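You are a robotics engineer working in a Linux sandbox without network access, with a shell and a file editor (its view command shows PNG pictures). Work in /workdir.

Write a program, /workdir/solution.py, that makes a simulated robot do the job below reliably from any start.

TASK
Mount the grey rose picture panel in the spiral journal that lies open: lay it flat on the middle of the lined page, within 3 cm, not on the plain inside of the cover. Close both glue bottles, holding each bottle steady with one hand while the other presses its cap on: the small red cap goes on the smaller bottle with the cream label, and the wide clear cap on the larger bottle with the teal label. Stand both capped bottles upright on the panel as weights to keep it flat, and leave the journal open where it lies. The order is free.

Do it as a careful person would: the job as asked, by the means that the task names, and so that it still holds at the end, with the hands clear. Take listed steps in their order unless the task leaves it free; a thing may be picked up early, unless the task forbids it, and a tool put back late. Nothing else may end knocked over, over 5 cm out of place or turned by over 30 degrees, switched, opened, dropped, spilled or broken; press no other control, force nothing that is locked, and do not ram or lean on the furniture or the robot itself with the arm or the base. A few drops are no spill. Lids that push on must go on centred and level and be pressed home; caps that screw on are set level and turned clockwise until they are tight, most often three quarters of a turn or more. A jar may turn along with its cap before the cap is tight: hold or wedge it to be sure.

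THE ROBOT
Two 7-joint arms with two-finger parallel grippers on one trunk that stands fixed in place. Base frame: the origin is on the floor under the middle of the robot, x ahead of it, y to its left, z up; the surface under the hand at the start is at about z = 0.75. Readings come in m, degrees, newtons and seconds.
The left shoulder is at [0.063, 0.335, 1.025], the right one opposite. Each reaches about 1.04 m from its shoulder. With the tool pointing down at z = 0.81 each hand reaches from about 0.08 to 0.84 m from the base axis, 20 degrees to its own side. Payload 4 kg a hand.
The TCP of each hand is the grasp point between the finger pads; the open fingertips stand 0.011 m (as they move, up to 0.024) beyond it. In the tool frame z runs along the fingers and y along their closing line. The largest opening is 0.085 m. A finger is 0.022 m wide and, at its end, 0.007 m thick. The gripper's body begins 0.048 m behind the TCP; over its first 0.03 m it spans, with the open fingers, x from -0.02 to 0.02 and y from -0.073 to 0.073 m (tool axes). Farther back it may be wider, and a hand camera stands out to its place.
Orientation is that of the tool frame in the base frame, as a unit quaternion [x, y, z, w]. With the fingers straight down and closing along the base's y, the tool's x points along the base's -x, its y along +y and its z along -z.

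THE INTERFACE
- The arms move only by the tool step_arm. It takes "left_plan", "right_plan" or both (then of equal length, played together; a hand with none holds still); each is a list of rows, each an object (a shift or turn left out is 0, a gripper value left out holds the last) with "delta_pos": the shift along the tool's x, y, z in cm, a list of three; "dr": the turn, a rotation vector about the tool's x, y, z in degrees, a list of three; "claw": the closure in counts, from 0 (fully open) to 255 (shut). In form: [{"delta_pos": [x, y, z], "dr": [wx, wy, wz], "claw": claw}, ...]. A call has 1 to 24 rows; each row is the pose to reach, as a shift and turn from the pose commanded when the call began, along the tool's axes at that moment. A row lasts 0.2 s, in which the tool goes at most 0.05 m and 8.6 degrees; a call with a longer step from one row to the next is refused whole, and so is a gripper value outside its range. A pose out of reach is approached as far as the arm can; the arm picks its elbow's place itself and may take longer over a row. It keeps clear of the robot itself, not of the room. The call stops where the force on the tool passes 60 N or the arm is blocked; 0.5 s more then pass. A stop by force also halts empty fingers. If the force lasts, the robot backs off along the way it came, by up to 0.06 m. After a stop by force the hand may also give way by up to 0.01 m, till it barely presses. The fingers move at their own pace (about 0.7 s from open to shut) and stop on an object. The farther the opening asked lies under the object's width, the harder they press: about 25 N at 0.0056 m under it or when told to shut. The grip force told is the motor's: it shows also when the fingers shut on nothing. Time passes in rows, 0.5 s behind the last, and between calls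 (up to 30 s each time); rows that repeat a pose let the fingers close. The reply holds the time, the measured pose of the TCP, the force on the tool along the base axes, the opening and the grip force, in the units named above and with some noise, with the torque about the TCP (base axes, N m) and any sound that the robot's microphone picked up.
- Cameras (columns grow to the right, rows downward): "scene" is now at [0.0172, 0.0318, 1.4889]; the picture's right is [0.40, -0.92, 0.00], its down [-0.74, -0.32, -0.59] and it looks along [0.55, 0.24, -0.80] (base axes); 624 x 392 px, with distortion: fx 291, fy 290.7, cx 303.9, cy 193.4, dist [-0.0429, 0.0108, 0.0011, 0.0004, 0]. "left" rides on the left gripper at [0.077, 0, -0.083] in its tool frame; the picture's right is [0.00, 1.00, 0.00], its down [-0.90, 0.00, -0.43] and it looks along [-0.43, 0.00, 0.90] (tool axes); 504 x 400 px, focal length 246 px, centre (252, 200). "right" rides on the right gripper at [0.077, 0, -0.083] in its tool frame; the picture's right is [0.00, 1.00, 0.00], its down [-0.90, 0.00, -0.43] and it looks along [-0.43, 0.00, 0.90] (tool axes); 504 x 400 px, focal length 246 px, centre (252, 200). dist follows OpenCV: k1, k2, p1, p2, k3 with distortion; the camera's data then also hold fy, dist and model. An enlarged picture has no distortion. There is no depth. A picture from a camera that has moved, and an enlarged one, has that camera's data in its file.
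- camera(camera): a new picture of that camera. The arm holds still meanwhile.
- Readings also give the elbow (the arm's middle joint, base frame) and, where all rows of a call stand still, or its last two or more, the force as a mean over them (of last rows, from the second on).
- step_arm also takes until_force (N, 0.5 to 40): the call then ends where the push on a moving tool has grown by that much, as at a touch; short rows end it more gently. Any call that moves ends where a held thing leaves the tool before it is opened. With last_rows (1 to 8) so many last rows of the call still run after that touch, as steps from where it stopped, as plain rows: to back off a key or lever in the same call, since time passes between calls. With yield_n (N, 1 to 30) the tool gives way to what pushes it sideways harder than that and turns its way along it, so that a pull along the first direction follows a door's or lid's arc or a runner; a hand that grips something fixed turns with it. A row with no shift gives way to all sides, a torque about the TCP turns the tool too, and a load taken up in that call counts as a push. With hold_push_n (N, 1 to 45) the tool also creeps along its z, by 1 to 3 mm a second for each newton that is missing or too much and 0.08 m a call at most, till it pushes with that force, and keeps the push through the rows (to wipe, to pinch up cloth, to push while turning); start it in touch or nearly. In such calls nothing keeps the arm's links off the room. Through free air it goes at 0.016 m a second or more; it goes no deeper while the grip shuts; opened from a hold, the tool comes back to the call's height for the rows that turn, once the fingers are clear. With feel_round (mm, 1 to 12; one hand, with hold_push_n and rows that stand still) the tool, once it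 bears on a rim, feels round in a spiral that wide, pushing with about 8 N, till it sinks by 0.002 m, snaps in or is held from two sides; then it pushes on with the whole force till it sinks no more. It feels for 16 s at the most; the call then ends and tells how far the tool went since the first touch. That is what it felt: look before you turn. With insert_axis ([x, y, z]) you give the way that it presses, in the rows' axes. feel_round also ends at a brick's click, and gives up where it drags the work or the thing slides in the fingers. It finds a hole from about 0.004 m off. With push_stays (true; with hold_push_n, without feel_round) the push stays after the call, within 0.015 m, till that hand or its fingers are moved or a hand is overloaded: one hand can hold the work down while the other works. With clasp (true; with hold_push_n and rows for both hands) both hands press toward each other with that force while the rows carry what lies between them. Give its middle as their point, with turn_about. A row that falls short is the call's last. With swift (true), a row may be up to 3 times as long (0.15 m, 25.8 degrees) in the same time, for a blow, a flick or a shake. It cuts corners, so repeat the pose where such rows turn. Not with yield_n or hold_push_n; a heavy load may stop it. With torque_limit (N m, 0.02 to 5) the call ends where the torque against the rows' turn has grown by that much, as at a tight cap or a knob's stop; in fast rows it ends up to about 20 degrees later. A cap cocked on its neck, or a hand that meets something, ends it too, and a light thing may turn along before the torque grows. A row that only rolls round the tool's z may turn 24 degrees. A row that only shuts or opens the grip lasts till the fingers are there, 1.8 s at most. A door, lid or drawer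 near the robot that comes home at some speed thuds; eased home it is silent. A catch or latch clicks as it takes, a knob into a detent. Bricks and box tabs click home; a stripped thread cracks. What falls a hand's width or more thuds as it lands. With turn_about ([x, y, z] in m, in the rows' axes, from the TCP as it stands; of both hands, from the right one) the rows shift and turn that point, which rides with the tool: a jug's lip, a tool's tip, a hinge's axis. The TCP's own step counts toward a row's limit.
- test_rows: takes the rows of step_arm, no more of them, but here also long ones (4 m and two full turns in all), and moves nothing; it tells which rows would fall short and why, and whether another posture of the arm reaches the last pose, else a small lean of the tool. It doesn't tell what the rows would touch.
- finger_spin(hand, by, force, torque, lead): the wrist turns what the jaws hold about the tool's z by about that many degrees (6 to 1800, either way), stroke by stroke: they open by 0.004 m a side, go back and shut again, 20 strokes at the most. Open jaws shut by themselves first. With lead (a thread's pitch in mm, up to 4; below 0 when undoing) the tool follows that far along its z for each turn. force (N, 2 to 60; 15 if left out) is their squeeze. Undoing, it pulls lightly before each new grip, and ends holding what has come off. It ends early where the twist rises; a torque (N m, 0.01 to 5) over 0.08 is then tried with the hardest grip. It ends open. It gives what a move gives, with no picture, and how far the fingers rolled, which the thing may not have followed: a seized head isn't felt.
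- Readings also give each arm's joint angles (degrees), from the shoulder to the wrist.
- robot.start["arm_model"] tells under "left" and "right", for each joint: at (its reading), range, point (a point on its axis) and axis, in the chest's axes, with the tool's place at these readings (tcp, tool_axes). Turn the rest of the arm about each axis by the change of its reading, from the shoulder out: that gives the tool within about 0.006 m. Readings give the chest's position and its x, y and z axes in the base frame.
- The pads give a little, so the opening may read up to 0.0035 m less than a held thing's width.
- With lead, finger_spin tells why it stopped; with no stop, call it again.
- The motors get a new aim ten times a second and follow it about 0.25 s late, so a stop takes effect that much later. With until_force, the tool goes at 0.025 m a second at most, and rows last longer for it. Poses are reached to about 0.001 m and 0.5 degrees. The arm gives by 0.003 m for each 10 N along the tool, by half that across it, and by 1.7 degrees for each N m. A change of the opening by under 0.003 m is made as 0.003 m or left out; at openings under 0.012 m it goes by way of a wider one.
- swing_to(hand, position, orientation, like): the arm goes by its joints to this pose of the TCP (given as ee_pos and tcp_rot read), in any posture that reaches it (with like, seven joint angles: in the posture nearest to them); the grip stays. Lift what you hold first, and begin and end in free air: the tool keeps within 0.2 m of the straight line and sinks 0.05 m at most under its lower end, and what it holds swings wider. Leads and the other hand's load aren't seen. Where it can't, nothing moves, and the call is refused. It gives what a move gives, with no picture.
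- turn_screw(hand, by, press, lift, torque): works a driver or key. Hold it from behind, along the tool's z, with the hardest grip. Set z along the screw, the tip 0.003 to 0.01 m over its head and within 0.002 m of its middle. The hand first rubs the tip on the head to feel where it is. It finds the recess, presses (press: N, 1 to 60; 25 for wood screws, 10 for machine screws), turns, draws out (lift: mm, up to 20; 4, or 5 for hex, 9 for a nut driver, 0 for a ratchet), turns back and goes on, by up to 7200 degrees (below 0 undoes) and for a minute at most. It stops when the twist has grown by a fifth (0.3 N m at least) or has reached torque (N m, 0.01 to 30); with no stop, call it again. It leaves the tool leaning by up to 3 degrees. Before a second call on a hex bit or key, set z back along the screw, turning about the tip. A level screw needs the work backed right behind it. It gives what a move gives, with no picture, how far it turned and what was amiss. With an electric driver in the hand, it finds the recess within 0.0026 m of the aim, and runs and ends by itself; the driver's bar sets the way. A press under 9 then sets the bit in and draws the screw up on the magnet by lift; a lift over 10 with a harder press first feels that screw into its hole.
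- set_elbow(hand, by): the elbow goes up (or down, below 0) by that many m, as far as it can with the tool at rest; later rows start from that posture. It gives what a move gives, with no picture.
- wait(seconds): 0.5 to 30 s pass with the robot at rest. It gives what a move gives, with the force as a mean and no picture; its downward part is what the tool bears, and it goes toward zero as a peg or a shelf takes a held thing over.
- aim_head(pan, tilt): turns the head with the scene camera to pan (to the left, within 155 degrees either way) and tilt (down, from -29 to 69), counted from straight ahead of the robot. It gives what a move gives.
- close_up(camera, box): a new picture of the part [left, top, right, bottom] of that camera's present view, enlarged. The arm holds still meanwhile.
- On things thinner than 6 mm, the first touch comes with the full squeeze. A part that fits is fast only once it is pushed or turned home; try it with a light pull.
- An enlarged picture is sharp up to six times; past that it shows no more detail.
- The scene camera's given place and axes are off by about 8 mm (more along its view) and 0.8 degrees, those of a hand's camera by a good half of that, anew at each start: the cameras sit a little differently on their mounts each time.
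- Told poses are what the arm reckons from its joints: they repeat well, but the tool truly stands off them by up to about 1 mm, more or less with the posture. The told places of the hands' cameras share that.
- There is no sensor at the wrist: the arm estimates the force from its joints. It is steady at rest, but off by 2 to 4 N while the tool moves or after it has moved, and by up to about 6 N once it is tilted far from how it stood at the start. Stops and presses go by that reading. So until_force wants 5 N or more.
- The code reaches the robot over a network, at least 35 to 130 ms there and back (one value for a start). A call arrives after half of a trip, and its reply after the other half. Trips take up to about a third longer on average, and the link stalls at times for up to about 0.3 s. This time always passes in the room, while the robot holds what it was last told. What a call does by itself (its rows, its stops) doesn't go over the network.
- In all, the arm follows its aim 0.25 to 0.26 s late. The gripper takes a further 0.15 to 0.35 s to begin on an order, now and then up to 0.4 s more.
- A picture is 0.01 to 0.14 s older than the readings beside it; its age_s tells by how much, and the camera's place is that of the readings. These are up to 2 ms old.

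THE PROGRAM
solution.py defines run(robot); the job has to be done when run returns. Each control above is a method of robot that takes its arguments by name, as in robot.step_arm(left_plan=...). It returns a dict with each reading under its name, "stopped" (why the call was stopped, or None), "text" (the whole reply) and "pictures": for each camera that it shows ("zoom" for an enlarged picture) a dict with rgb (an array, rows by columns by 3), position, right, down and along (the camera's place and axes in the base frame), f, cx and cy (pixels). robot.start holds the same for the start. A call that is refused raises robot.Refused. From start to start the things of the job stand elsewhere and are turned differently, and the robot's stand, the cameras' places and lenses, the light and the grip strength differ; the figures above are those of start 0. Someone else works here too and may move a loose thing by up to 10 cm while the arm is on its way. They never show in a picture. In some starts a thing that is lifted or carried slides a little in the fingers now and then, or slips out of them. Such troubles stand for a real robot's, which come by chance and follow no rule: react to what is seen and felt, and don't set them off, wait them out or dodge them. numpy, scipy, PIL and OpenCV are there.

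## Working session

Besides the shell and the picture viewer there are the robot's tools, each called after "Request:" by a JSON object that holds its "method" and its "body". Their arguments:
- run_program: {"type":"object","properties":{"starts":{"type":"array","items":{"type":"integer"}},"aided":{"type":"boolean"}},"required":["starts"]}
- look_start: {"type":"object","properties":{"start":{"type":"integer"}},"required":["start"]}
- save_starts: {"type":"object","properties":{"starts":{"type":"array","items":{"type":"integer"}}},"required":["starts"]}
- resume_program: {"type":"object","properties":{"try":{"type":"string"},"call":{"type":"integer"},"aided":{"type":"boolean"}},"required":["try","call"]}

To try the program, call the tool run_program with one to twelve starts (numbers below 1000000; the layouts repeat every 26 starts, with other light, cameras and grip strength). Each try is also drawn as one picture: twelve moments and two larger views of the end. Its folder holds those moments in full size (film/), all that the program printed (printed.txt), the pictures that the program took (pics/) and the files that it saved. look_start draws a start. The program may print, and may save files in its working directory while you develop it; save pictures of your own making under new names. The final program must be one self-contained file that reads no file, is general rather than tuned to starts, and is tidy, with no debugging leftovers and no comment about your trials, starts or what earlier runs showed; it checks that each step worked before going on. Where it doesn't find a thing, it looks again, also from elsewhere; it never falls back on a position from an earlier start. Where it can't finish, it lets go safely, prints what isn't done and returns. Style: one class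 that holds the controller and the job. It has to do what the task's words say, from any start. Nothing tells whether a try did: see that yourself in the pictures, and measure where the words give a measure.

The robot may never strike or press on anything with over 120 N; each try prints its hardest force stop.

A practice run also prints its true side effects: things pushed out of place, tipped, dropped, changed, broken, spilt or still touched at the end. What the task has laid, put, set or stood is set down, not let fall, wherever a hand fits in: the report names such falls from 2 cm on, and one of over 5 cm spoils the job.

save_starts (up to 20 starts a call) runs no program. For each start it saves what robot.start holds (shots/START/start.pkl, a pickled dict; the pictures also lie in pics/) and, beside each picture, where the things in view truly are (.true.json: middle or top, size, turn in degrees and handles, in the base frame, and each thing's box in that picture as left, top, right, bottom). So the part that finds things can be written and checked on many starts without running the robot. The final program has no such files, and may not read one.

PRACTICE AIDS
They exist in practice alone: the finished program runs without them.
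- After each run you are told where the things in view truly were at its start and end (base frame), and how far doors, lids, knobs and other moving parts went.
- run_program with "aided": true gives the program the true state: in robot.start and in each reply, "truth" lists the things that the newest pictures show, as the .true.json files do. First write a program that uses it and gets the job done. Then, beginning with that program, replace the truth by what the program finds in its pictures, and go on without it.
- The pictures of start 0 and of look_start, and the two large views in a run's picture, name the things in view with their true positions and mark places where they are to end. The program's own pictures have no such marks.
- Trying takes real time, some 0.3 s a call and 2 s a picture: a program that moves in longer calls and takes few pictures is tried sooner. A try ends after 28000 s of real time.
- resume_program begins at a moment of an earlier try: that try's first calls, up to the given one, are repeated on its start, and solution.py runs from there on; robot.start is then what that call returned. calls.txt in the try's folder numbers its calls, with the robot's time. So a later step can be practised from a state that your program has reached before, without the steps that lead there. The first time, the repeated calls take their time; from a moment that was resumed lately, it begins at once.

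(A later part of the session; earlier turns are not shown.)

```bash
cd /workdir; mkdir -p dev; cat > dev/summ.py <<'E'
import json,pickle,collections
names=collections.Counter()
for s in range(40):
    T={}
    for c in ['scene','left','right']:
        for t in json.load(open(f'shots/{s}/pics/000_{c}.true.json'))['things']:
            T.setdefault(t['name'],t)
    for n in T: names[n]+=1
    d=pickle.load(open(f'shots/{s}/start.pkl','rb'))
    print(s,'L',d['left_ee_pos'],'R',d['right_ee_pos'],d['head pan, tilt'],d['chest position'])
    for n,t in T.items():
        if any(k in n for k in ['panel','glue','first chip','cap','folder']):
            print('    ',n[:24].ljust(24),t['centre'],t.get('size'),t.get('yaw'),t.get('tilt'),t.get('foot_top_z'),t.get('axis',''))
print(names)
E
python3 dev/summ.py | head -230; python3 dev/summ.py | tail -1
```

```text
0 L [0.5146, 0.3583, 1.0288] R [0.4441, -0.1197, 1.0648] [23.5, 53.5] [-0.0, -0.0001, 1.0248]
     rose picture panel       [0.479, -0.063, 0.751] [0.106, 0.14, 0.001] -90.0 0 [0.75, 0.751] 
     first chipboard page of  [0.41, 0.302, 0.765] None None None None [-0.98, 0.21, 0.0]
     paper glue bottle        [0.842, 0.072, 0.806] [0.034, 0.034, 0.113] -89.0 0 [0.75, 0.863] 
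     tacky glue bottle        [0.653, 0.118, 0.815] [0.042, 0.042, 0.131] -111.0 0 [0.75, 0.881] 
     clear glue cap           [0.52, 0.15, 0.767] [0.029, 0.031, 0.034] -90.0 0 [0.75, 0.784] 
     bone folder              [0.595, -0.083, 0.752] [0.17, 0.022, 0.005] 82.0 0 [0.75, 0.755] 
1 L [0.4496, 0.099, 1.0903] R [0.4871, -0.2413, 1.0622] [0.4, 50.1] [-0.0001, -0.0, 1.0248]
     rose picture panel       [0.413, -0.356, 0.751] [0.106, 0.14, 0.001] -90.0 0 [0.75, 0.751] 
     first chipboard page of  [0.41, 0.252, 0.765] None None None None [-0.98, 0.21, 0.0]
     paper glue bottle        [0.471, -0.006, 0.806] [0.034, 0.034, 0.113] 94.0 0 [0.75, 0.863] 
     tacky glue bottle        [0.786, -0.007, 0.815] [0.042, 0.042, 0.131] 12.0 0 [0.75, 0.881] 
     clear glue cap           [0.52, 0.1, 0.767] [0.029, 0.031, 0.034] -90.0 0 [0.75, 0.784] 
     bone folder              [0.595, -0.133, 0.752] [0.17, 0.022, 0.005] 82.0 0 [0.75, 0.755] 
2 L [0.4324, 0.1559, 1.1037] R [0.4909, -0.233, 1.0306] [18.1, 59.1] [-0.0001, -0.0001, 1.0249]
     rose picture panel       [0.351, -0.224, 0.751] [0.106, 0.14, 0.001] -90.0 0 [0.75, 0.751] 
     first chipboard page of  [0.41, 0.252, 0.765] None None None None [-0.98, 0.21, 0.0]
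     paper glue bottle        [0.836, 0.084, 0.806] [0.034, 0.034, 0.113] 103.0 0 [0.75, 0.863] 
     tacky glue bottle        [0.55, -0.05, 0.815] [0.042, 0.042, 0.131] 179.0 0 [0.75, 0.881] 
     bone folder              [0.595, -0.133, 0.752] [0.17, 0.022, 0.005] 82.0 0 [0.75, 0.755] 
     clear glue cap           [0.52, 0.1, 0.767] [0.029, 0.031, 0.034] -90.0 0 [0.75, 0.784] 
     hot glue gun             [0.854, -0.216, 0.77] [0.176, 0.112, 0.028] 90.0 0 [0.756, 0.784] 
     glue gun trigger         [0.849, -0.212, 0.77] None None None None [0.0, -1.0, 0.0]
3 L [0.4117, 0.2057, 1.0771] R [0.516, -0.1712, 1.0392] [32.7, 59.3] [-0.0001, -0.0, 1.0248]
     rose picture panel       [0.282, -0.124, 0.751] [0.106, 0.14, 0.001] -90.0 0 [0.75, 0.751] 
     first chipboard page of  [0.36, 0.302, 0.765] None None None None [-0.98, 0.21, 0.0]
     paper glue bottle        [0.439, 0.07, 0.806] [0.034, 0.034, 0.113] -138.0 0 [0.75, 0.863] 
     tacky glue bottle        [0.482, -0.054, 0.815] [0.042, 0.042, 0.131] -106.0 0 [0.75, 0.881] 
     bone folder              [0.545, -0.083, 0.752] [0.17, 0.022, 0.005] 82.0 0 [0.75, 0.755] 
     clear glue cap           [0.47, 0.15, 0.767] [0.029, 0.031, 0.034] -90.0 0 [0.75, 0.784] 
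     hot glue gun             [0.804, -0.166, 0.77] [0.176, 0.112, 0.028] 90.0 0 [0.756, 0.784] 
     glue gun trigger         [0.799, -0.162, 0.77] None None None None [0.0, -1.0, 0.0]
4 L [0.4959, 0.2211, 1.057] R [0.4453, -0.1152, 1.0468] [3.9, 54.6] [0.0, -0.0001, 1.0248]
     rose picture panel       [0.498, -0.148, 0.751] [0.106, 0.14, 0.001] -90.0 0 [0.75, 0.751] 
     first chipboard page of  [0.41, 0.252, 0.765] None None None None [-0.98, 0.21, 0.0]
     paper glue bottle        [0.433, 0.026, 0.806] [0.034, 0.034, 0.113] 30.0 0 [0.75, 0.863] 
     tacky glue bottle        [0.604, 0.11, 0.815] [0.042, 0.042, 0.131] 9.0 0 [0.75, 0.881] 
     clear glue cap           [0.52, 0.1, 0.767] [0.029, 0.031, 0.034] -90.0 0 [0.75, 0.784] 
     bone folder              [0.595, -0.133, 0.752] [0.17, 0.022, 0.005] 82.0 0 [0.75, 0.755] 
5 L [0.4706, 0.2727, 1.0845] R [0.5313, -0.1136, 1.0149] [32.2, 53.2] [0.0001, -0.0002, 1.0248]
     rose picture panel       [0.416, -0.017, 0.751] [0.106, 0.14, 0.001] -90.0 0 [0.75, 0.751] 
     first chipboard page of  [0.46, 0.302, 0.765] None None None None [-0.98, 0.21, 0.0]
     paper glue bottle        [0.571, -0.055, 0.806] [0.034, 0.034, 0.113] -49.0 0 [0.75, 0.863] 
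     tacky glue bottle        [0.788, 0.086, 0.815] [0.042, 0.042, 0.131] 56.0 0 [0.75, 0.881] 
     bone folder              [0.645, -0.083, 0.752] [0.17, 0.022, 0.005] 82.0 0 [0.75, 0.755] 
     clear glue cap           [0.57, 0.15, 0.767] [0.029, 0.031, 0.034] -90.0 0 [0.75, 0.784] 
     hot glue gun             [0.904, -0.166, 0.77] [0.176, 0.112, 0.028] 90.0 0 [0.756, 0.784] 
6 L [0.4721, 0.2691, 1.0998] R [0.5039, -0.2035, 1.0124] [10.0, 45.5] [0.0, -0.0001, 1.0248]
     rose picture panel       [0.449, -0.083, 0.751] [0.106, 0.14, 0.001] -90.0 0 [0.75, 0.751] 
     first chipboard page of  [0.41, 0.302, 0.765] None None None None [-0.98, 0.21, 0.0]
     paper glue bottle        [0.79, -0.012, 0.806] [0.034, 0.034, 0.113] 32.0 0 [0.75, 0.863] 
     tacky glue bottle        [0.809, 0.139, 0.815] [0.042, 0.042, 0.131] 100.0 0 [0.75, 0.881] 
     bone folder              [0.595, -0.083, 0.752] [0.17, 0.022, 0.005] 82.0 0 [0.75, 0.755] 
     clear glue cap           [0.52, 0.15, 0.767] [0.029, 0.031, 0.034] -90.0 0 [0.75, 0.784] 
     hot glue gun             [0.854, -0.166, 0.77] [0.176, 0.112, 0.028] 90.0 0 [0.756, 0.784] 
7 L [0.4508, 0.3036, 1.0871] R [0.4427, -0.1239, 1.0426] [6.4, 49.1] [-0.0003, 0.0, 1.0247]
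     rose picture panel       [0.527, -0.078, 0.751] [0.106, 0.14, 0.001] -90.0 0 [0.75, 0.751] 
     first chipboard page of  [0.46, 0.302, 0.765] None None None None [-0.98, 0.21, 0.0]
     paper glue bottle        [0.906, 0.086, 0.806] [0.034, 0.034, 0.113] -128.0 0 [0.75, 0.863] 
     tacky glue bottle        [0.751, 0.16, 0.815] [0.042, 0.042, 0.131] -37.0 0 [0.75, 0.881] 
     bone folder              [0.645, -0.083, 0.752] [0.17, 0.022, 0.005] 82.0 0 [0.75, 0.755] 
     clear glue cap           [0.57, 0.15, 0.767] [0.029, 0.031, 0.034] -90.0 0 [0.75, 0.784] 
8 L [0.4922, 0.23, 1.0209] R [0.4282, -0.1673, 1.0719] [8.5, 50.4] [-0.0001, -0.0, 1.0248]
     rose picture panel       [0.365, 0.004, 0.751] [0.106, 0.14, 0.001] -90.0 0 [0.75, 0.751] 
     first chipboard page of  [0.41, 0.252, 0.765] None None None None [-0.98, 0.21, 0.0]
     paper glue bottle        [0.545, -0.227, 0.806] [0.034, 0.034, 0.113] 0.0 0 [0.75, 0.863] 
     tacky glue bottle        [0.654, -0.045, 0.815] [0.042, 0.042, 0.131] 161.0 0 [0.75, 0.881] 
     clear glue cap           [0.52, 0.1, 0.767] [0.029, 0.031, 0.034] -90.0 0 [0.75, 0.784] 
     bone folder              [0.595, -0.133, 0.752] [0.17, 0.022, 0.005] 82.0 0 [0.75, 0.755] 
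9 L [0.4348, 0.1491, 1.0526] R [0.488, -0.2394, 1.0418] [-7.7, 60.6] [0.0002, 0.0001, 1.0247]
     rose picture panel       [0.36, -0.246, 0.751] [0.106, 0.14, 0.001] -90.0 0 [0.75, 0.751] 
     first chipboard page of  [0.41, 0.202, 0.765] None None None None [-0.98, 0.21, 0.0]
     paper glue bottle        [0.435, -0.002, 0.806] [0.034, 0.034, 0.113] -143.0 0 [0.75, 0.863] 
     tacky glue bottle        [0.578, -0.018, 0.815] [0.042, 0.042, 0.131] -130.0 0 [0.75, 0.881] 
     bone folder              [0.595, -0.183, 0.752] [0.17, 0.022, 0.005] 82.0 0 [0.75, 0.755] 
     clear glue cap           [0.52, 0.05, 0.767] [0.029, 0.031, 0.034] -90.0 0 [0.75, 0.784] 
10 L [0.4947, 0.2251, 1.0231] R [0.4851, -0.245, 1.0168] [20.2, 50.3] [-0.0001, -0.0001, 1.0248]
     rose picture panel       [0.443, -0.105, 0.751] [0.106, 0.14, 0.001] -90.0 0 [0.75, 0.751] 
     first chipboard page of  [0.36, 0.202, 0.765] None None None None [-0.98, 0.21, 0.0]
     paper glue bottle        [0.626, -0.04, 0.806] [0.034, 0.034, 0.113] -53.0 0 [0.75, 0.863] 
     tacky glue bottle        [0.797, 0.03, 0.815] [0.042, 0.042, 0.131] 16.0 0 [0.75, 0.881] 
     bone folder              [0.545, -0.183, 0.752] [0.17, 0.022, 0.005] 82.0 0 [0.75, 0.755] 
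     clear glue cap           [0.47, 0.05, 0.767] [0.029, 0.031, 0.034] -90.0 0 [0.75, 0.784] 
11 L [0.42, 0.1885, 1.1004] R [0.4724, -0.2691, 1.0282] [-8.5, 50.7] [0.0001, 0.0001, 1.0249]
     rose picture panel       [0.313, -0.351, 0.751] [0.106, 0.14, 0.001] -90.0 0 [0.75, 0.751] 
     first chipboard page of  [0.36, 0.252, 0.765] None None None None [-0.98, 0.21, 0.0]
     paper glue bottle        [0.387, -0.024, 0.806] [0.034, 0.034, 0.113] 69.0 0 [0.75, 0.863] 
     tacky glue bottle        [0.767, 0.071, 0.815] [0.042, 0.042, 0.131] -98.0 0 [0.75, 0.881] 
     bone folder              [0.545, -0.133, 0.752] [0.17, 0.022, 0.005] 82.0 0 [0.75, 0.755] 
     clear glue cap           [0.47, 0.1, 0.767] [0.029, 0.031, 0.034] -90.0 0 [0.75, 0.784] 
     hot glue gun             [0.804, -0.216, 0.77] [0.176, 0.112, 0.028] 90.0 0 [0.756, 0.784] 
     glue gun trigger         [0.799, -0.212, 0.77] None None None None [0.0, -1.0, 0.0]
12 L [0.4144, 0.1987, 1.1098] R [0.4139, -0.2008, 1.0864] [23.0, 56.0] [0.0, -0.0001, 1.0249]
     rose picture panel       [0.313, -0.145, 0.751] [0.106, 0.14, 0.001] -90.0 0 [0.75, 0.751] 
     first chipboard page of  [0.36, 0.252, 0.765] None None None None [-0.98, 0.21, 0.0]
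     paper glue bottle        [0.736, -0.04, 0.806] [0.034, 0.034, 0.113] 70.0 0 [0.75, 0.863] 
     tacky glue bottle        [0.79, 0.098, 0.815] [0.042, 0.042, 0.131] 138.0 0 [0.75, 0.881] 
     clear glue cap           [0.47, 0.1, 0.767] [0.029, 0.031, 0.034] -90.0 0 [0.75, 0.784] 
     bone folder              [0.545, -0.133, 0.752] [0.17, 0.022, 0.005] 82.0 0 [0.75, 0.755] 
13 L [0.4256, 0.1741, 1.0692] R [0.418, -0.1917, 1.0965] [-1.4, 54.1] [0.0001, -0.0001, 1.0246]
     rose picture panel       [0.5, -0.322, 0.751] [0.106, 0.14, 0.001] -90.0 0 [0.75, 0.751] 
     first chipboard page of  [0.46, 0.252, 0.765] None None None None [-0.98, 0.21, 0.0]
     paper glue bottle        [0.698, 0.073, 0.806] [0.034, 0.034, 0.113] -100.0 0 [0.75, 0.863] 
     tacky glue bottle        [0.741, -0.002, 0.815] [0.042, 0.042, 0.131] 101.0 0 [0.75, 0.881] 
     clear glue cap           [0.57, 0.1, 0.767] [0.029, 0.031, 0.034] -90.0 0 [0.75, 0.784] 
     bone folder              [0.645, -0.133, 0.752] [0.17, 0.022, 0.005] 82.0 0 [0.75, 0.755] 
14 L [0.406, 0.2156, 1.1094] R [0.5288, -0.1222, 1.0198] [-6.2, 56.1] [-0.0001, -0.0001, 1.025]
     rose picture panel       [0.425, -0.152, 0.751] [0.106, 0.14, 0.001] -90.0 0 [0.75, 0.751] 
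     first chipboard page of  [0.41, 0.252, 0.765] None None None None [-0.98, 0.21, 0.0]
     paper glue bottle        [0.571, 0.061, 0.806] [0.034, 0.034, 0.113] -117.0 0 [0.75, 0.863] 
     tacky glue bottle        [0.749, 0.109, 0.815] [0.042, 0.042, 0.131] -170.0 0 [0.75, 0.881] 
     bone folder              [0.595, -0.133, 0.752] [0.17, 0.022, 0.005] 82.0 0 [0.75, 0.755] 
     clear glue cap           [0.52, 0.1, 0.767] [0.029, 0.031, 0.034] -90.0 0 [0.75, 0.784] 
     hot glue gun             [0.854, -0.216, 0.77] [0.176, 0.112, 0.028] 90.0 0 [0.756, 0.784] 
15 L [0.48, 0.2542, 1.0742] R [0.4459, -0.1123, 1.1134] [27.9, 55.5] [-0.0001, -0.0001, 1.0247]
     rose picture panel       [0.374, 0.007, 0.751] [0.106, 0.14, 0.001] -90.0 0 [0.75, 0.751] 
     first chipboard page of  [0.41, 0.252, 0.765] None None None None [-0.98, 0.21, 0.0]
     paper glue bottle        [0.653, 0.037, 0.806] [0.034, 0.034, 0.113] -47.0 0 [0.75, 0.863] 
     tacky glue bottle        [0.855, -0.038, 0.815] [0.042, 0.042, 0.131] -61.0 0 [0.75, 0.881] 
     clear glue cap           [0.52, 0.1, 0.767] [0.029, 0.031, 0.034] -90.0 0 [0.75, 0.784] 
     bone folder              [0.595, -0.133, 0.752] [0.17, 0.022, 0.005] 82.0 0 [0.75, 0.755] 
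16 L [0.5178, 0.1652, 1.0162] R [0.4894, -0.2356, 1.0508] [9.9, 51.2] [-0.0001, -0.0, 1.0249]
     rose picture panel       [0.471, -0.06, 0.751] [0.106, 0.14, 0.001] -90.0 0 [0.75, 0.751] 
     first chipboard page of  [0.41, 0.252, 0.765] None None None None [-0.98, 0.21, 0.0]
     paper glue bottle        [0.651, -0.206, 0.806] [0.034, 0.034, 0.113] -153.0 0 [0.75, 0.863] 
     tacky glue bottle        [0.713, 0.072, 0.815] [0.042, 0.042, 0.131] -20.0 0 [0.75, 0.881] 
     clear glue cap           [0.52, 0.1, 0.767] [0.029, 0.031, 0.034] -90.0 0 [0.75, 0.784] 
     bone folder              [0.595, -0.133, 0.752] [0.17, 0.022, 0.005] 82.0 0 [0.75, 0.755] 
17 L [0.5096, 0.1882, 1.0469] R [0.497, -0.2193, 1.032] [-12.6, 54.6] [-0.0001, -0.0, 1.0246]
     rose picture panel       [0.418, -0.208, 0.751] [0.106, 0.14, 0.001] -90.0 0 [0.75, 0.751] 
     first chipboard page of  [0.41, 0.252, 0.765] None None None None [-0.98, 0.21, 0.0]
     paper glue bottle        [0.43, 0.033, 0.806] [0.034, 0.034, 0.113] 42.0 0 [0.75, 0.863] 
     tacky glue bottle        [0.745, 0.013, 0.815] [0.042, 0.042, 0.131] 53.0 0 [0.75, 0.881] 
     clear glue cap           [0.52, 0.1, 0.767] [0.029, 0.031, 0.034] -90.0 0 [0.75, 0.784] 
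     bone folder              [0.595, -0.133, 0.752] [0.17, 0.022, 0.005] 82.0 0 [0.75, 0.755] 
18 L [0.4492, 0.0965, 1.0644] R [0.4183, -0.1891, 1.1216] [-17.8, 50.5] [0.0001, -0.0, 1.0249]
     rose picture panel       [0.343, -0.364, 0.751] [0.106, 0.14, 0.001] -90.0 0 [0.75, 0.751] 
     first chipboard page of  [0.41, 0.202, 0.765] None None None None [-0.98, 0.21, 0.0]
     paper glue bottle        [0.68, -0.038, 0.806] [0.034, 0.034, 0.113] 15.0 0 [0.75, 0.863] 
     tacky glue bottle        [0.715, 0.028, 0.815] [0.042, 0.042, 0.131] -18.0 0 [0.75, 0.881] 
     clear glue cap           [0.52, 0.05, 0.767] [0.029, 0.031, 0.034] -90.0 0 [0.75, 0.784] 
     bone folder              [0.595, -0.183, 0.752] [0.17, 0.022, 0.005] 82.0 0 [0.75, 0.755] 
19 L [0.4955, 0.2229, 1.0462] R [0.4954, -0.2233, 1.032] [20.8, 63.6] [0.0001, -0.0001, 1.0246]
     rose picture panel       [0.338, -0.08, 0.751] [0.106, 0.14, 0.001] -90.0 0 [0.75, 0.751] 
     first chipboard page of  [0.41, 0.252, 0.765] None None None None [-0.98, 0.21, 0.0]
     paper glue bottle        [0.546, -0.124, 0.806] [0.034, 0.034, 0.113] -57.0 0 [0.75, 0.863] 
     tacky glue bottle        [0.533, -0.038, 0.815] [0.042, 0.042, 0.131] 148.0 0 [0.75, 0.881] 
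     bone folder              [0.595, -0.133, 0.752] [0.17, 0.022, 0.005] 82.0 0 [0.75, 0.755] 
     clear glue cap           [0.52, 0.1, 0.767] [0.029, 0.031, 0.034] -90.0 0 [0.75, 0.784] 
20 L [0.4721, 0.2689, 1.0383] R [0.4403, -0.1323, 1.0976] [4.3, 58.3] [0.0002, -0.0001, 1.0249]
     rose picture panel       [0.477, -0.134, 0.751] [0.106, 0.14, 0.001] -90.0 0 [0.75, 0.751] 
     first chipboard page of  [0.41, 0.252, 0.765] None None None None [-0.98, 0.21, 0.0]
     paper glue bottle        [0.731, 0.076, 0.806] [0.034, 0.034, 0.113] 101.0 0 [0.75, 0.863] 
     tacky glue bottle        [0.791, -0.022, 0.815] [0.042, 0.042, 0.131] -171.0 0 [0.75, 0.881] 
     clear glue cap           [0.52, 0.1, 0.767] [0.029, 0.031, 0.034] -90.0 0 [0.75, 0.784] 
     bone folder              [0.595, -0.133, 0.752] [0.17, 0.022, 0.005] 82.0 0 [0.75, 0.755] 
21 L [0.5099, 0.2915, 1.0345] R [0.4527, -0.0799, 1.0374] [3.3, 62.1] [0.0, 0.0002, 1.0248]
     rose picture panel       [0.314, -0.029, 0.751] [0.106, 0.14, 0.001] -90.0 0 [0.75, 0.751] 
     first chipboard page of  [0.36, 0.302, 0.765] None None None None [-0.98, 0.21, 0.0]
     paper glue bottle        [0.741, 0.104, 0.806] [0.034, 0.034, 0.113] 78.0 0 [0.75, 0.863] 
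     tacky glue bottle        [0.531, 0.056, 0.815] [0.042, 0.042, 0.131] 88.0 0 [0.75, 0.881] 
     bone folder              [0.545, -0.083, 0.752] [0.17, 0.022, 0.005] 82.0 0 [0.75, 0.755] 
     clear glue cap           [0.47, 0.15, 0.767] [0.029, 0.031, 0.034] -90.0 0 [0.75, 0.784] 
22 L [0.4313, 0.1585, 1.078] R [0.3999, -0.2281, 1.1105] [12.1, 54.7] [0.0, 0.0001, 1.0247]
     rose picture panel       [0.361, -0.312, 0.751] [0.106, 0.14, 0.001] -90.0 0 [0.75, 0.751] 
     first chipboard page of  [0.36, 0.252, 0.765] None None None None [-0.98, 0.21, 0.0]
     paper glue bottle        [0.583, 0.075, 0.806] [0.034, 0.034, 0.113] 157.0 0 [0.75, 0.863] 
     tacky glue bottle        [0.756, 0.007, 0.815] [0.042, 0.042, 0.131] 22.0 0 [0.75, 0.881] 
     clear glue cap           [0.47, 0.1, 0.767] [0.029, 0.031, 0.034] -90.0 0 [0.75, 0.784] 
     bone folder              [0.545, -0.133, 0.752] [0.17, 0.022, 0.005] 82.0 0 [0.75, 0.755] 
23 L [0.4241, 0.1779, 1.0781] R [0.5101, -0.1863, 1.0246] [10.5, 62.7] [-0.0001, -0.0001, 1.0247]
     rose picture panel       [0.38, -0.183, 0.751] [0.106, 0.14, 0.001] -90.0 0 [0.75, 0.751] 
     first chipboard page of  [0.41, 0.252, 0.765] None None None None [-0.98, 0.21, 0.0]
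     paper glue bottle        [0.724, -0.043, 0.806] [0.034, 0.034, 0.113] -44.0 0 [0.75, 0.863] 
     tacky glue bottle        [0.713, 0.069, 0.815] [0.042, 0.042, 0.131] 66.0 0 [0.75, 0.881] 
     bone folder              [0.595, -0.133, 0.752] [0.17, 0.022, 0.005] 82.0 0 [0.75, 0.755] 
     clear glue cap           [0.52, 0.1, 0.767] [0.029, 0.031, 0.034] -90.0 0 [0.75, 0.784] 
     hot glue gun             [0.854, -0.216, 0.77] [0.176, 0.112, 0.028] 90.0 0 [0.756, 0.784] 
     glue gun trigger         [0.849, -0.212, 0.77] None None None None [0.0, -1.0, 0.0]
24 L [0.4996, 0.2137, 1.0263] R [0.4242, -0.1784, 1.095] [4.6, 48.8] [0.0001, -0.0, 1.0248]
     rose picture panel       [0.364, -0.196, 0.751] [0.106, 0.14, 0.001] -90.0 0 [0.75, 0.751] 
     first chipboard page of  [0.41, 0.302, 0.765] None None None None [-0.98, 0.21, 0.0]
     paper glue bottle        [0.591, 0.111, 0.806] [0.034, 0.034, 0.113] -165.0 0 [0.75, 0.863] 
     tacky glue bottle        [0.81, 0.091, 0.815] [0.042, 0.042, 0.131] 131.0 0 [0.75, 0.881] 
     clear glue cap           [0.52, 0.15, 0.767] [0.029, 0.031, 0.034] -90.0 0 [0.75, 0.784] 
25 L [0.4216, 0.1824, 1.0693] R [0.4292, -0.1643, 1.1169] [23.5, 66.7] [-0.0, -0.0001, 1.0249]
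     rose picture panel       [0.294, -0.157, 0.751] [0.106, 0.14, 0.001] -90.0 0 [0.75, 0.751] 
     first chipboard page of  [0.36, 0.252, 0.765] None None None None [-0.98, 0.21, 0.0]
     paper glue bottle        [0.644, -0.049, 0.806] [0.034, 0.034, 0.113] 153.0 0 [0.75, 0.863] 
     tacky glue bottle        [0.717, -0.057, 0.815] [0.042, 0.042, 0.131] -128.0 0 [0.75, 0.881] 
     clear glue cap           [0.47, 0.1, 0.767] [0.029, 0.031, 0.034] -90.0 0 [0.75, 0.784] 
     bone folder              [0.545, -0.133, 0.752] [0.17, 0.022, 0.005] 82.0 0 [0.75, 0.755] 
26 L [0.4137, 0.2024, 1.1131] R [0.5107, -0.1853, 1.0502] [6.1, 47.5] [0.0, 0.0, 1.0247]
     rose picture panel       [0.479, -0.063, 0.751] [0.106, 0.14, 0.001] -90.0 0 [0.75, 0.751] 
     first chipboard page of  [0.41, 0.302, 0.765] None None None None [-0.98, 0.21, 0.0]
     paper glue bottle        [0.842, 0.072, 0.806] [0.034, 0.034, 0.113] -89.0 0 [0.75, 0.863] 
     tacky glue bottle        [0.653, 0.118, 0.815] [0.042, 0.042, 0.131] -111.0 0 [0.75, 0.881] 
     bone folder              [0.595, -0.083, 0.752] [0.17, 0.022, 0.005] 82.0 0 [0.75, 0.755] 
     clear glue cap           [0.52, 0.15, 0.767] [0.029, 0.031, 0.034] -90.0 0 [0.75, 0.784] 
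     hot glue gun             [0.854, -0.166, 0.77] [0.176, 0.112, 0.028] 90.0 0 [0.756, 0.784] 
     glue gun trigger         [0.849, -0.162, 0.77] None None None None [0.0, -1.0, 0.0]
27 L [0.5067, 0.1962, 1.0299] R [0.4032, -0.22, 1.1143] [12.8, 60.5] [0.0001, 0.0001, 1.0247]
     rose picture panel       [0.413, -0.356, 0.751] [0.106, 0.14, 0.001] -90.0 0 [0.75, 0.751] 
     first chipboard page of  [0.41, 0.252, 0.765] None None None None [-0.98, 0.21, 0.0]
     paper glue bottle        [0.471, -0.006, 0.806] [0.034, 0.034, 0.113] 94.0 0 [0.75, 0.863] 
     tacky glue bottle        [0.786, -0.007, 0.815] [0.042, 0.042, 0.131] 12.0 0 [0.75, 0.881] 
     clear glue cap           [0.52, 0.1, 0.767] [0.029, 0.031, 0.034] -90.0 0 [0.75, 0.784] 
28 L [0.4272, 0.1703, 1.0881] R [0.4849, -0.2468, 1.0774] [8.8, 52.8] [0.0, 0.0, 1.0249]
     rose picture panel       [0.351, -0.224, 0.751] [0.106, 0.14, 0.001] -90.0 0 [0.75, 0.751] 
     first chipboard page of  [0.41, 0.252, 0.765] None None None None [-0.98, 0.21, 0.0]
     paper glue bottle        [0.836, 0.084, 0.806] [0.034, 0.034, 0.113] 103.0 0 [0.75, 0.863] 
     tacky glue bottle        [0.55, -0.05, 0.815] [0.042, 0.042, 0.131] 179.0 0 [0.75, 0.881] 
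     clear glue cap           [0.52, 0.1, 0.767] [0.029, 0.031, 0.034] -90.0 0 [0.75, 0.784] 
     bone folder              [0.595, -0.133, 0.752] [0.17, 0.022, 0.005] 82.0 0 [0.75, 0.755] 
29 L [0.4802, 0.2541, 1.0913] R [0.4345, -0.1505, 1.0801] [13.4, 59.5] [0.0002, -0.0001, 1.0249]
     rose picture panel       [0.282, -0.124, 0.751] [0.106, 0.14, 0.001] -90.0 0 [0.75, 0.751] 
     first chipboard page of  [0.36, 0.302, 0.765] None None None None [-0.98, 0.21, 0.0]
     paper glue bottle        [0.439, 0.07, 0.806] [0.034, 0.034, 0.113] -138.0 0 [0.75, 0.863] 
     tacky glue bottle        [0.482, -0.054, 0.815] [0.042, 0.042, 0.131] -106.0 0 [0.75, 0.881] 
     clear glue cap           [0.47, 0.15, 0.767] [0.029, 0.031, 0.034] -90.0 0 [0.75, 0.784] 
     bone folder              [0.545, -0.083, 0.752] [0.17, 0.022, 0.005] 82.0 0 [0.75, 0.755] 
30 L [0.4988, 0.2164, 1.0537] R [0.5104, -0.1864, 1.0331] [19.6, 61.0] [0.0, -0.0001, 1.0248]
     rose picture panel       [0.498, -0.148, 0.751] [0.106, 0.14, 0.001] -90.0 0 [0.75, 0.751] 
     first chipboard page of  [0.41, 0.252, 0.765] None None None None [-0.98, 0.21, 0.0]
     paper glue bottle        [0.433, 0.026, 0.806] [0.034, 0.034, 0.113] 30.0 0 [0.75, 0.863] 
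     tacky glue bottle        [0.604, 0.11, 0.815] [0.042, 0.042, 0.131] 9.0 0 [0.75, 0.881] 
     bone folder              [0.595, -0.133, 0.752] [0.17, 0.022, 0.005] 82.0 0 [0.75, 0.755] 
     clear glue cap           [0.52, 0.1, 0.767] [0.029, 0.031, 0.034] -90.0 0 [0.75, 0.784] 
31 L [0.4603, 0.2891, 1.08] R [0.4408, -0.1318, 1.111] [18.4, 54.5] [0.0, 0.0, 1.025]
     rose picture panel       [0.416, -0.017, 0.751] [0.106, 0.14, 0.001] -90.0 0 [0.75, 0.751] 
Counter({'rose picture panel': 40, 'first chipboard page of the brown journal': 40, 'paper glue bottle': 40, 'tacky glue bottle': 40, 'fourth chipboard page of the brown journal': 40, 'brown spiral journal': 40, 'clear glue cap': 40, 'second chipboard page of the brown journal': 39, 'bone folder': 36, 'brown journal cover': 34, 'ivory paper rosebud': 32, 'small pale pink paper rose': 29, 'third chipboard page of the brown journal': 28, 'fifth chipboard page of the brown journal': 28, 'pencil': 28, 'sixth chipboard page of the brown journal': 22, 'eraser': 18, 'hot glue gun': 9, 'pale pink paper rosebud': 9, 'glue gun trigger': 6, 'glazed drip tile': 3})Exception ignored on flushing sys.stdout:
BrokenPipeError: [Errno 32] Broken pipe
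```

```bash
cd /workdir; cat > dev/montage.py <<'E'
import sys,cv2,numpy as np
def montage(files,cols,out,scale=1.0,labels=None):
    ims=[cv2.imread(f) if isinstance(f,str) else f for f in files]
    ims=[cv2.resize(i,None,fx=scale,fy=scale,interpolation=cv2.INTER_CUBIC if scale>1 else cv2.INTER_AREA) for i in ims]
    h=max(i.shape[0] for i in ims); w=max(i.shape[1] for i in ims)
    rows=(len(ims)+cols-1)//cols
    M=np.zeros((rows*h,cols*w,3),np.uint8)
    for k,i in enumerate(ims):
        if i.ndim==2: i=cv2.cvtColor(i,cv2.COLOR_GRAY2BGR)
        y,x=(k//cols)*h,(k%cols)*w
        M[y:y+i.shape[0],x:x+i.shape[1]]=i
        l=labels[k] if labels else (files[k].split('/')[-1] if isinstance(files[k],str) else '')
        if l:
            cv2.putText(M,str(l),(x+3,y+13),cv2.FONT_HERSHEY_SIMPLEX,0.45,(0,0,0),3)
            cv2.putText(M,str(l),(x+3,y+13),cv2.FONT_HERSHEY_SIMPLEX,0.45,(0,255,255),1)
    cv2.imwrite(out,M)
if __name__=='__main__':
    montage(sys.argv[4:],int(sys.argv[2]),sys.argv[1],float(sys.argv[3]))
E
mkdir -p v; python3 dev/montage.py v/a.png 1 2.5 shots/0/pics/000_scene.png;  python3 dev/montage.py v/b.png 2 1.9 shots/0/pics/000_right.png shots/0/pics/000_left.png; python3 dev/montage.py v/c.png 3 1 shots/{1,2,3,5,7,9,10,13,18}/pics/000_scene.png
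```

```text
(no output)
```

View /workdir/v/a.png

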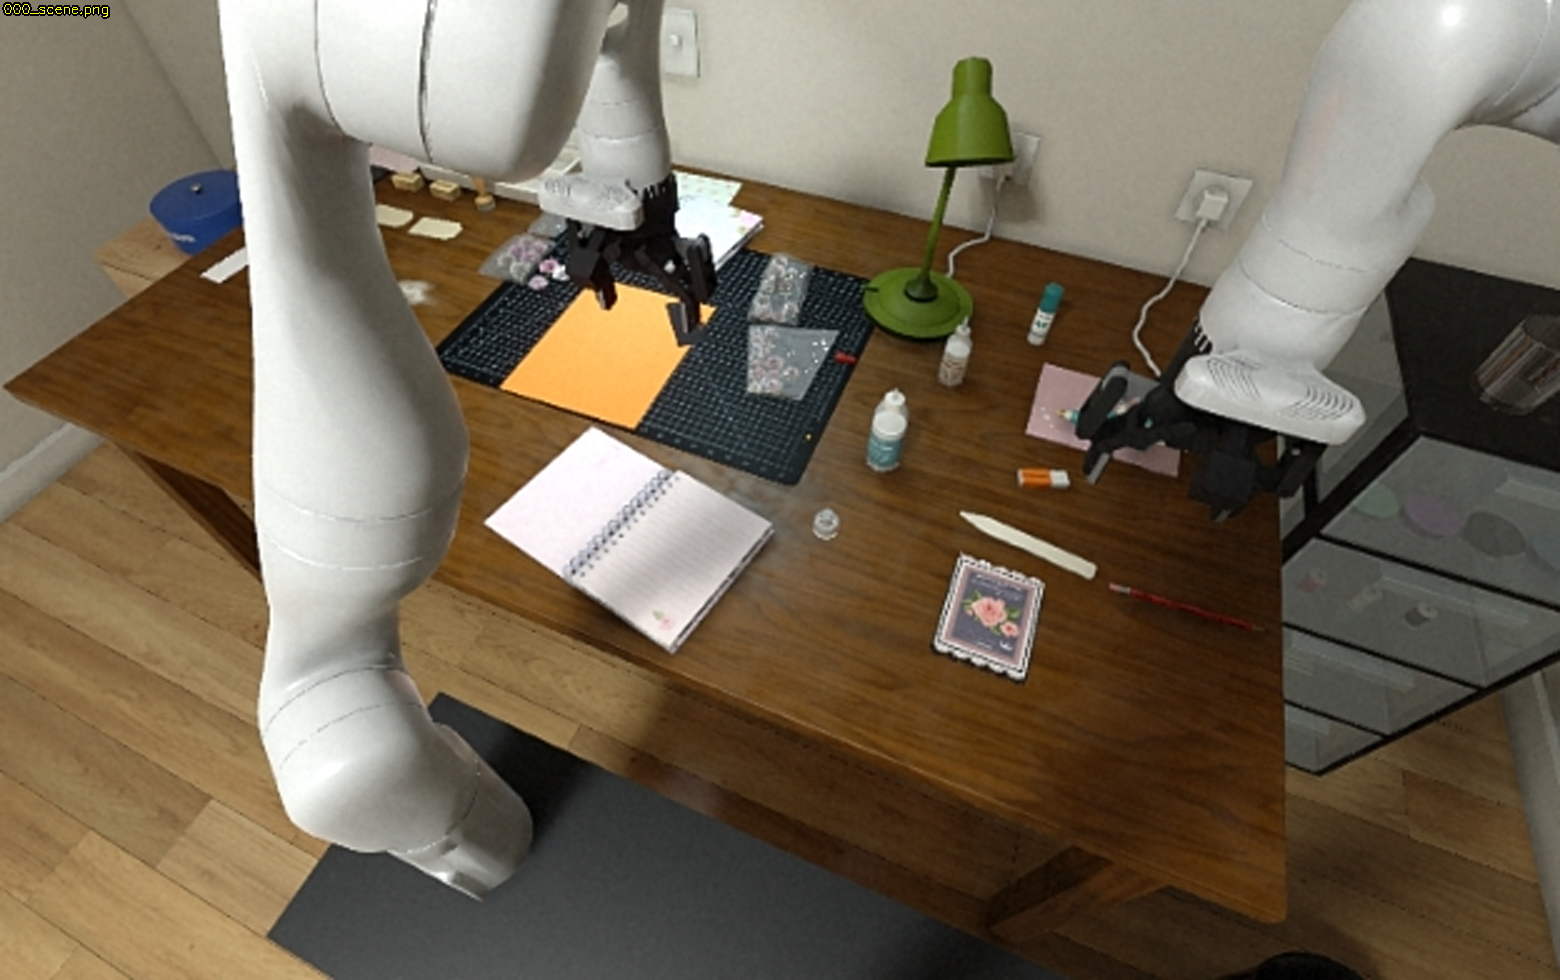

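View /workdir/v/b.png

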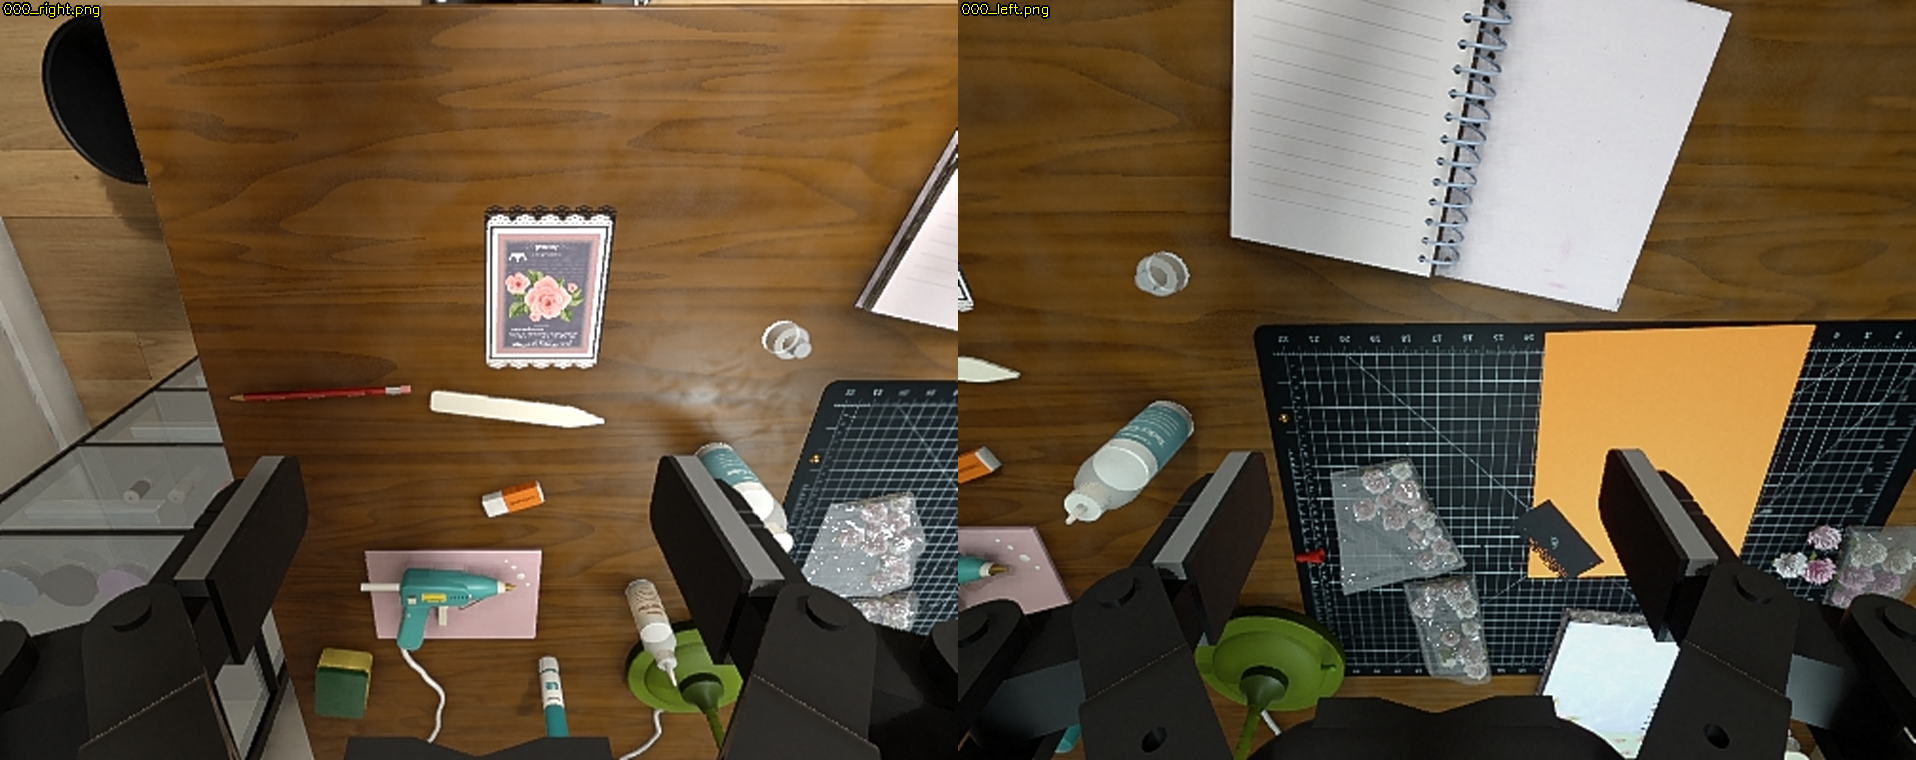

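View /workdir/v/c.png

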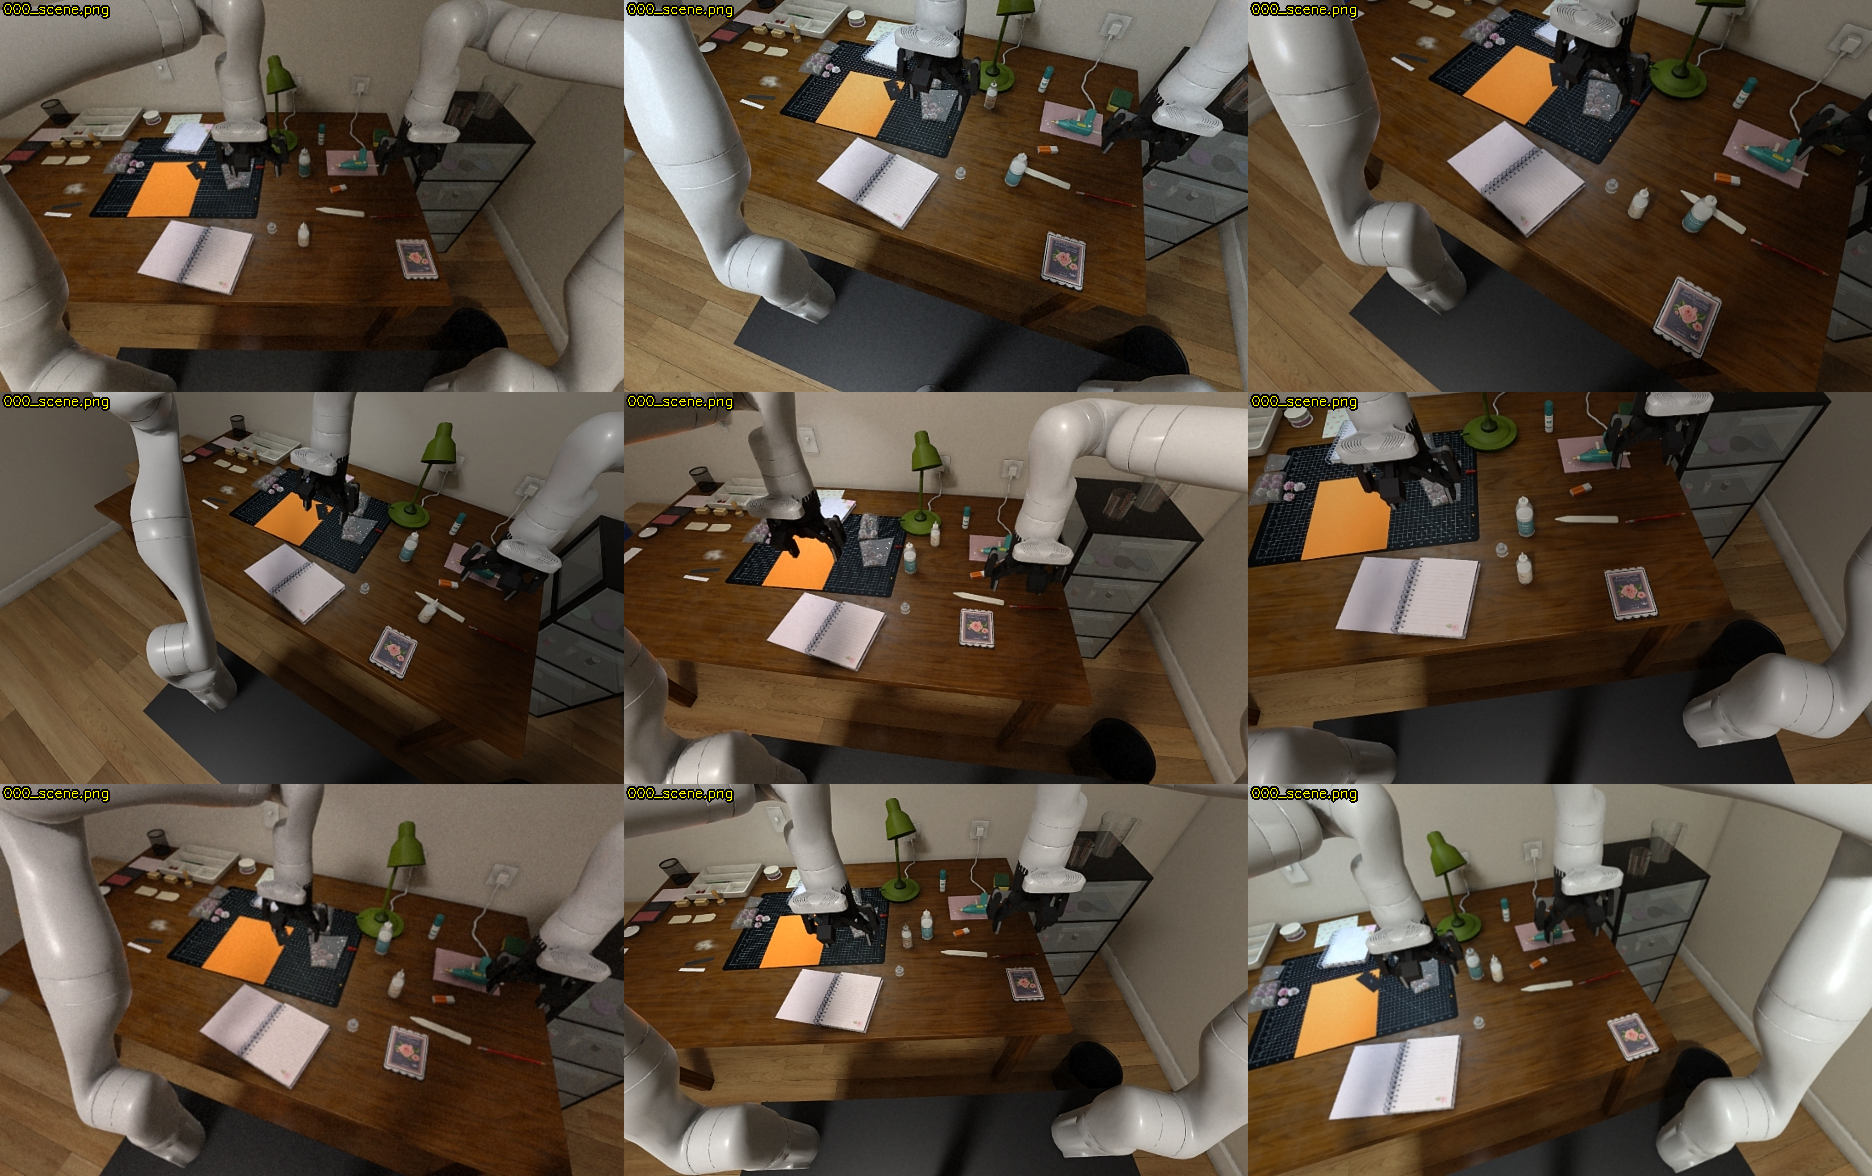

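```bash
cd /workdir; cat > dev/base0.py <<'E'
import numpy as np, cv2, pickle, time
from scipy.spatial.transform import Rotation as Rot

def frame(z, x):
    z=np.array(z,float); z/=np.linalg.norm(z)
    x=np.array(x,float); x=x-z*(x@z); x/=np.linalg.norm(x)
    return np.column_stack([x,np.cross(z,x),z])
def tool(az, tilt, roll=0):
    """fingers lean by tilt from straight down toward azimuth az; camera on the upper side when roll=180"""
    return (Rot.from_euler('z',az,degrees=True)*Rot.from_euler('y',180-tilt,degrees=True)*Rot.from_euler('z',roll,degrees=True)).as_matrix()
class X:
    def __init__(s,robot):
        s.r=robot; s.last=robot.start; s.n=0
    def pose(s,h):
        return np.array(s.last[h+'_ee_pos']),Rot.from_quat(s.last[h+'_tcp_rot']).as_matrix()
    def rows(s,h,p,R,step=0.04,turn=8,claw=None):
        p0,R0=s.pose(h)
        d=R0.T@(np.array(p)-p0); w=Rot.from_matrix(R0.T@R).as_rotvec(degrees=True)
        n=int(max(1,np.ceil(np.linalg.norm(d)/step),np.ceil(np.linalg.norm(w)/turn)))
        rows=[]
        for k in range(1,n+1):
            r={'delta_pos':list(100*d*k/n),'dr':list(w*k/n)}
            if claw is not None: r['claw']=claw
            rows.append(r)
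        return rows
    def move(s,h,p,R=None,step=0.04,turn=8,claw=None,**kw):
        if R is None: R=s.pose(h)[1]
        while True:
            rows=s.rows(h,p,R,step,turn,claw)
            s.last=s.r.step_arm(**{h+'_plan':rows[:24]},**kw)
            if len(rows)<=24 or s.last['stopped']: break
        p1,R1=s.pose(h)
        print('move',h,np.round(p,4),'err mm',np.round(1000*(p1-p),1),'deg',round(Rot.from_matrix(R1.T@R).magnitude()*57.3,2),s.last['stopped'],'F',s.last[h+'_ft_force'],'gap',s.last[h+'_finger_gap'],'q',s.last[h+'_joint angles'],'t',s.last['time'])
    def pic(s,c):
        r=s.r.camera(camera=c); return r['pictures'][c]
    def project(s,pic,P):
        d=np.array(P)-pic['position']; z=d@pic['along']
        return np.array([pic['cx']+pic['f']*(d@pic['right'])/z,pic['cy']+pic['f']*(d@pic['down'])/z])
    def zoom(s,c,pic,P,half):
        u,v=s.project(pic,P)
        H,W=pic['rgb'].shape[:2]
        box=[int(max(0,u-half)),int(max(0,v-half*.8)),int(min(W,u+half)),int(min(H,v+half*.8))]
        r=s.r.close_up(camera=c,box=box)
        z=r['pictures']['zoom']
        print('zoom',box,{k:(v if k!='rgb' else v.shape) for k,v in z.items()})
        return z
E
cat dev/base0.py > solution.py; cat >> solution.py <<'E'
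def run(robot):
    x=X(robot)
    print([m for m in dir(robot) if not m.startswith('_')])
    red=[0.807,0.228,0.757]
    x.move('left',[0.70,0.26,0.95],tool(0,10))
    print(x.last['text']); print(x.last.keys(), x.last['pictures'].keys() if x.last.get('pictures') else None)
    x.move('left',[0.76,0.25,0.86],tool(0,10))
    p=x.pic('left'); x.zoom('left',p,red,42)
    x.move('left',[0.70,0.28,0.83],tool(-25,45))
    p=x.pic('left'); x.zoom('left',p,red,42)
    x.zoom('left',p,[0.842,0.072,0.82],70)
    x.move('left',[0.6,0.35,1.0],tool(0,0))
    x.move('right',[0.44,0.05,0.83],tool(40,45))
    p=x.pic('right'); x.zoom('right',p,[0.52,0.15,0.767],50)
    x.zoom('right',p,[0.653,0.118,0.82],90)
    x.zoom('right',p,[0.653,0.118,0.865],42)
    x.move('right',[0.7,-0.05,0.93],tool(30,50))
    x.move('right',[0.74,-0.0,0.87],tool(30,60))
    p=x.pic('right'); x.zoom('right',p,[0.842,0.072,0.81],90); x.zoom('right',p,[0.842,0.072,0.85],42)
    x.move('right',[0.55,-0.1,1.0],tool(0,0))
    x.move('right',[0.45,-0.063,0.85],tool(0,0))
    p=x.pic('right');x.zoom('right',p,[0.479,-0.063,0.751],140)
    x.move('right',[0.45,-0.2,1.0],tool(0,0))
    x.move('right',[0.35,-0.2,0.95],tool(0,-45))
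    p=x.pic('right')
    x.move('right',[0.35,-0.1,0.95],tool(0,-80))
    p=x.pic('right')
    x.move('right',[0.45,-0.2,1.0],tool(0,0))
    for pan,tilt in [(0,69),(-50,50),(-90,50),(60,50),(0,20)]:
        r=robot.aim_head(pan=pan,tilt=tilt); print(r['pictures'].keys() if r.get('pictures') else None)
        x.pic('scene')
E
```

```text
(no output)
```

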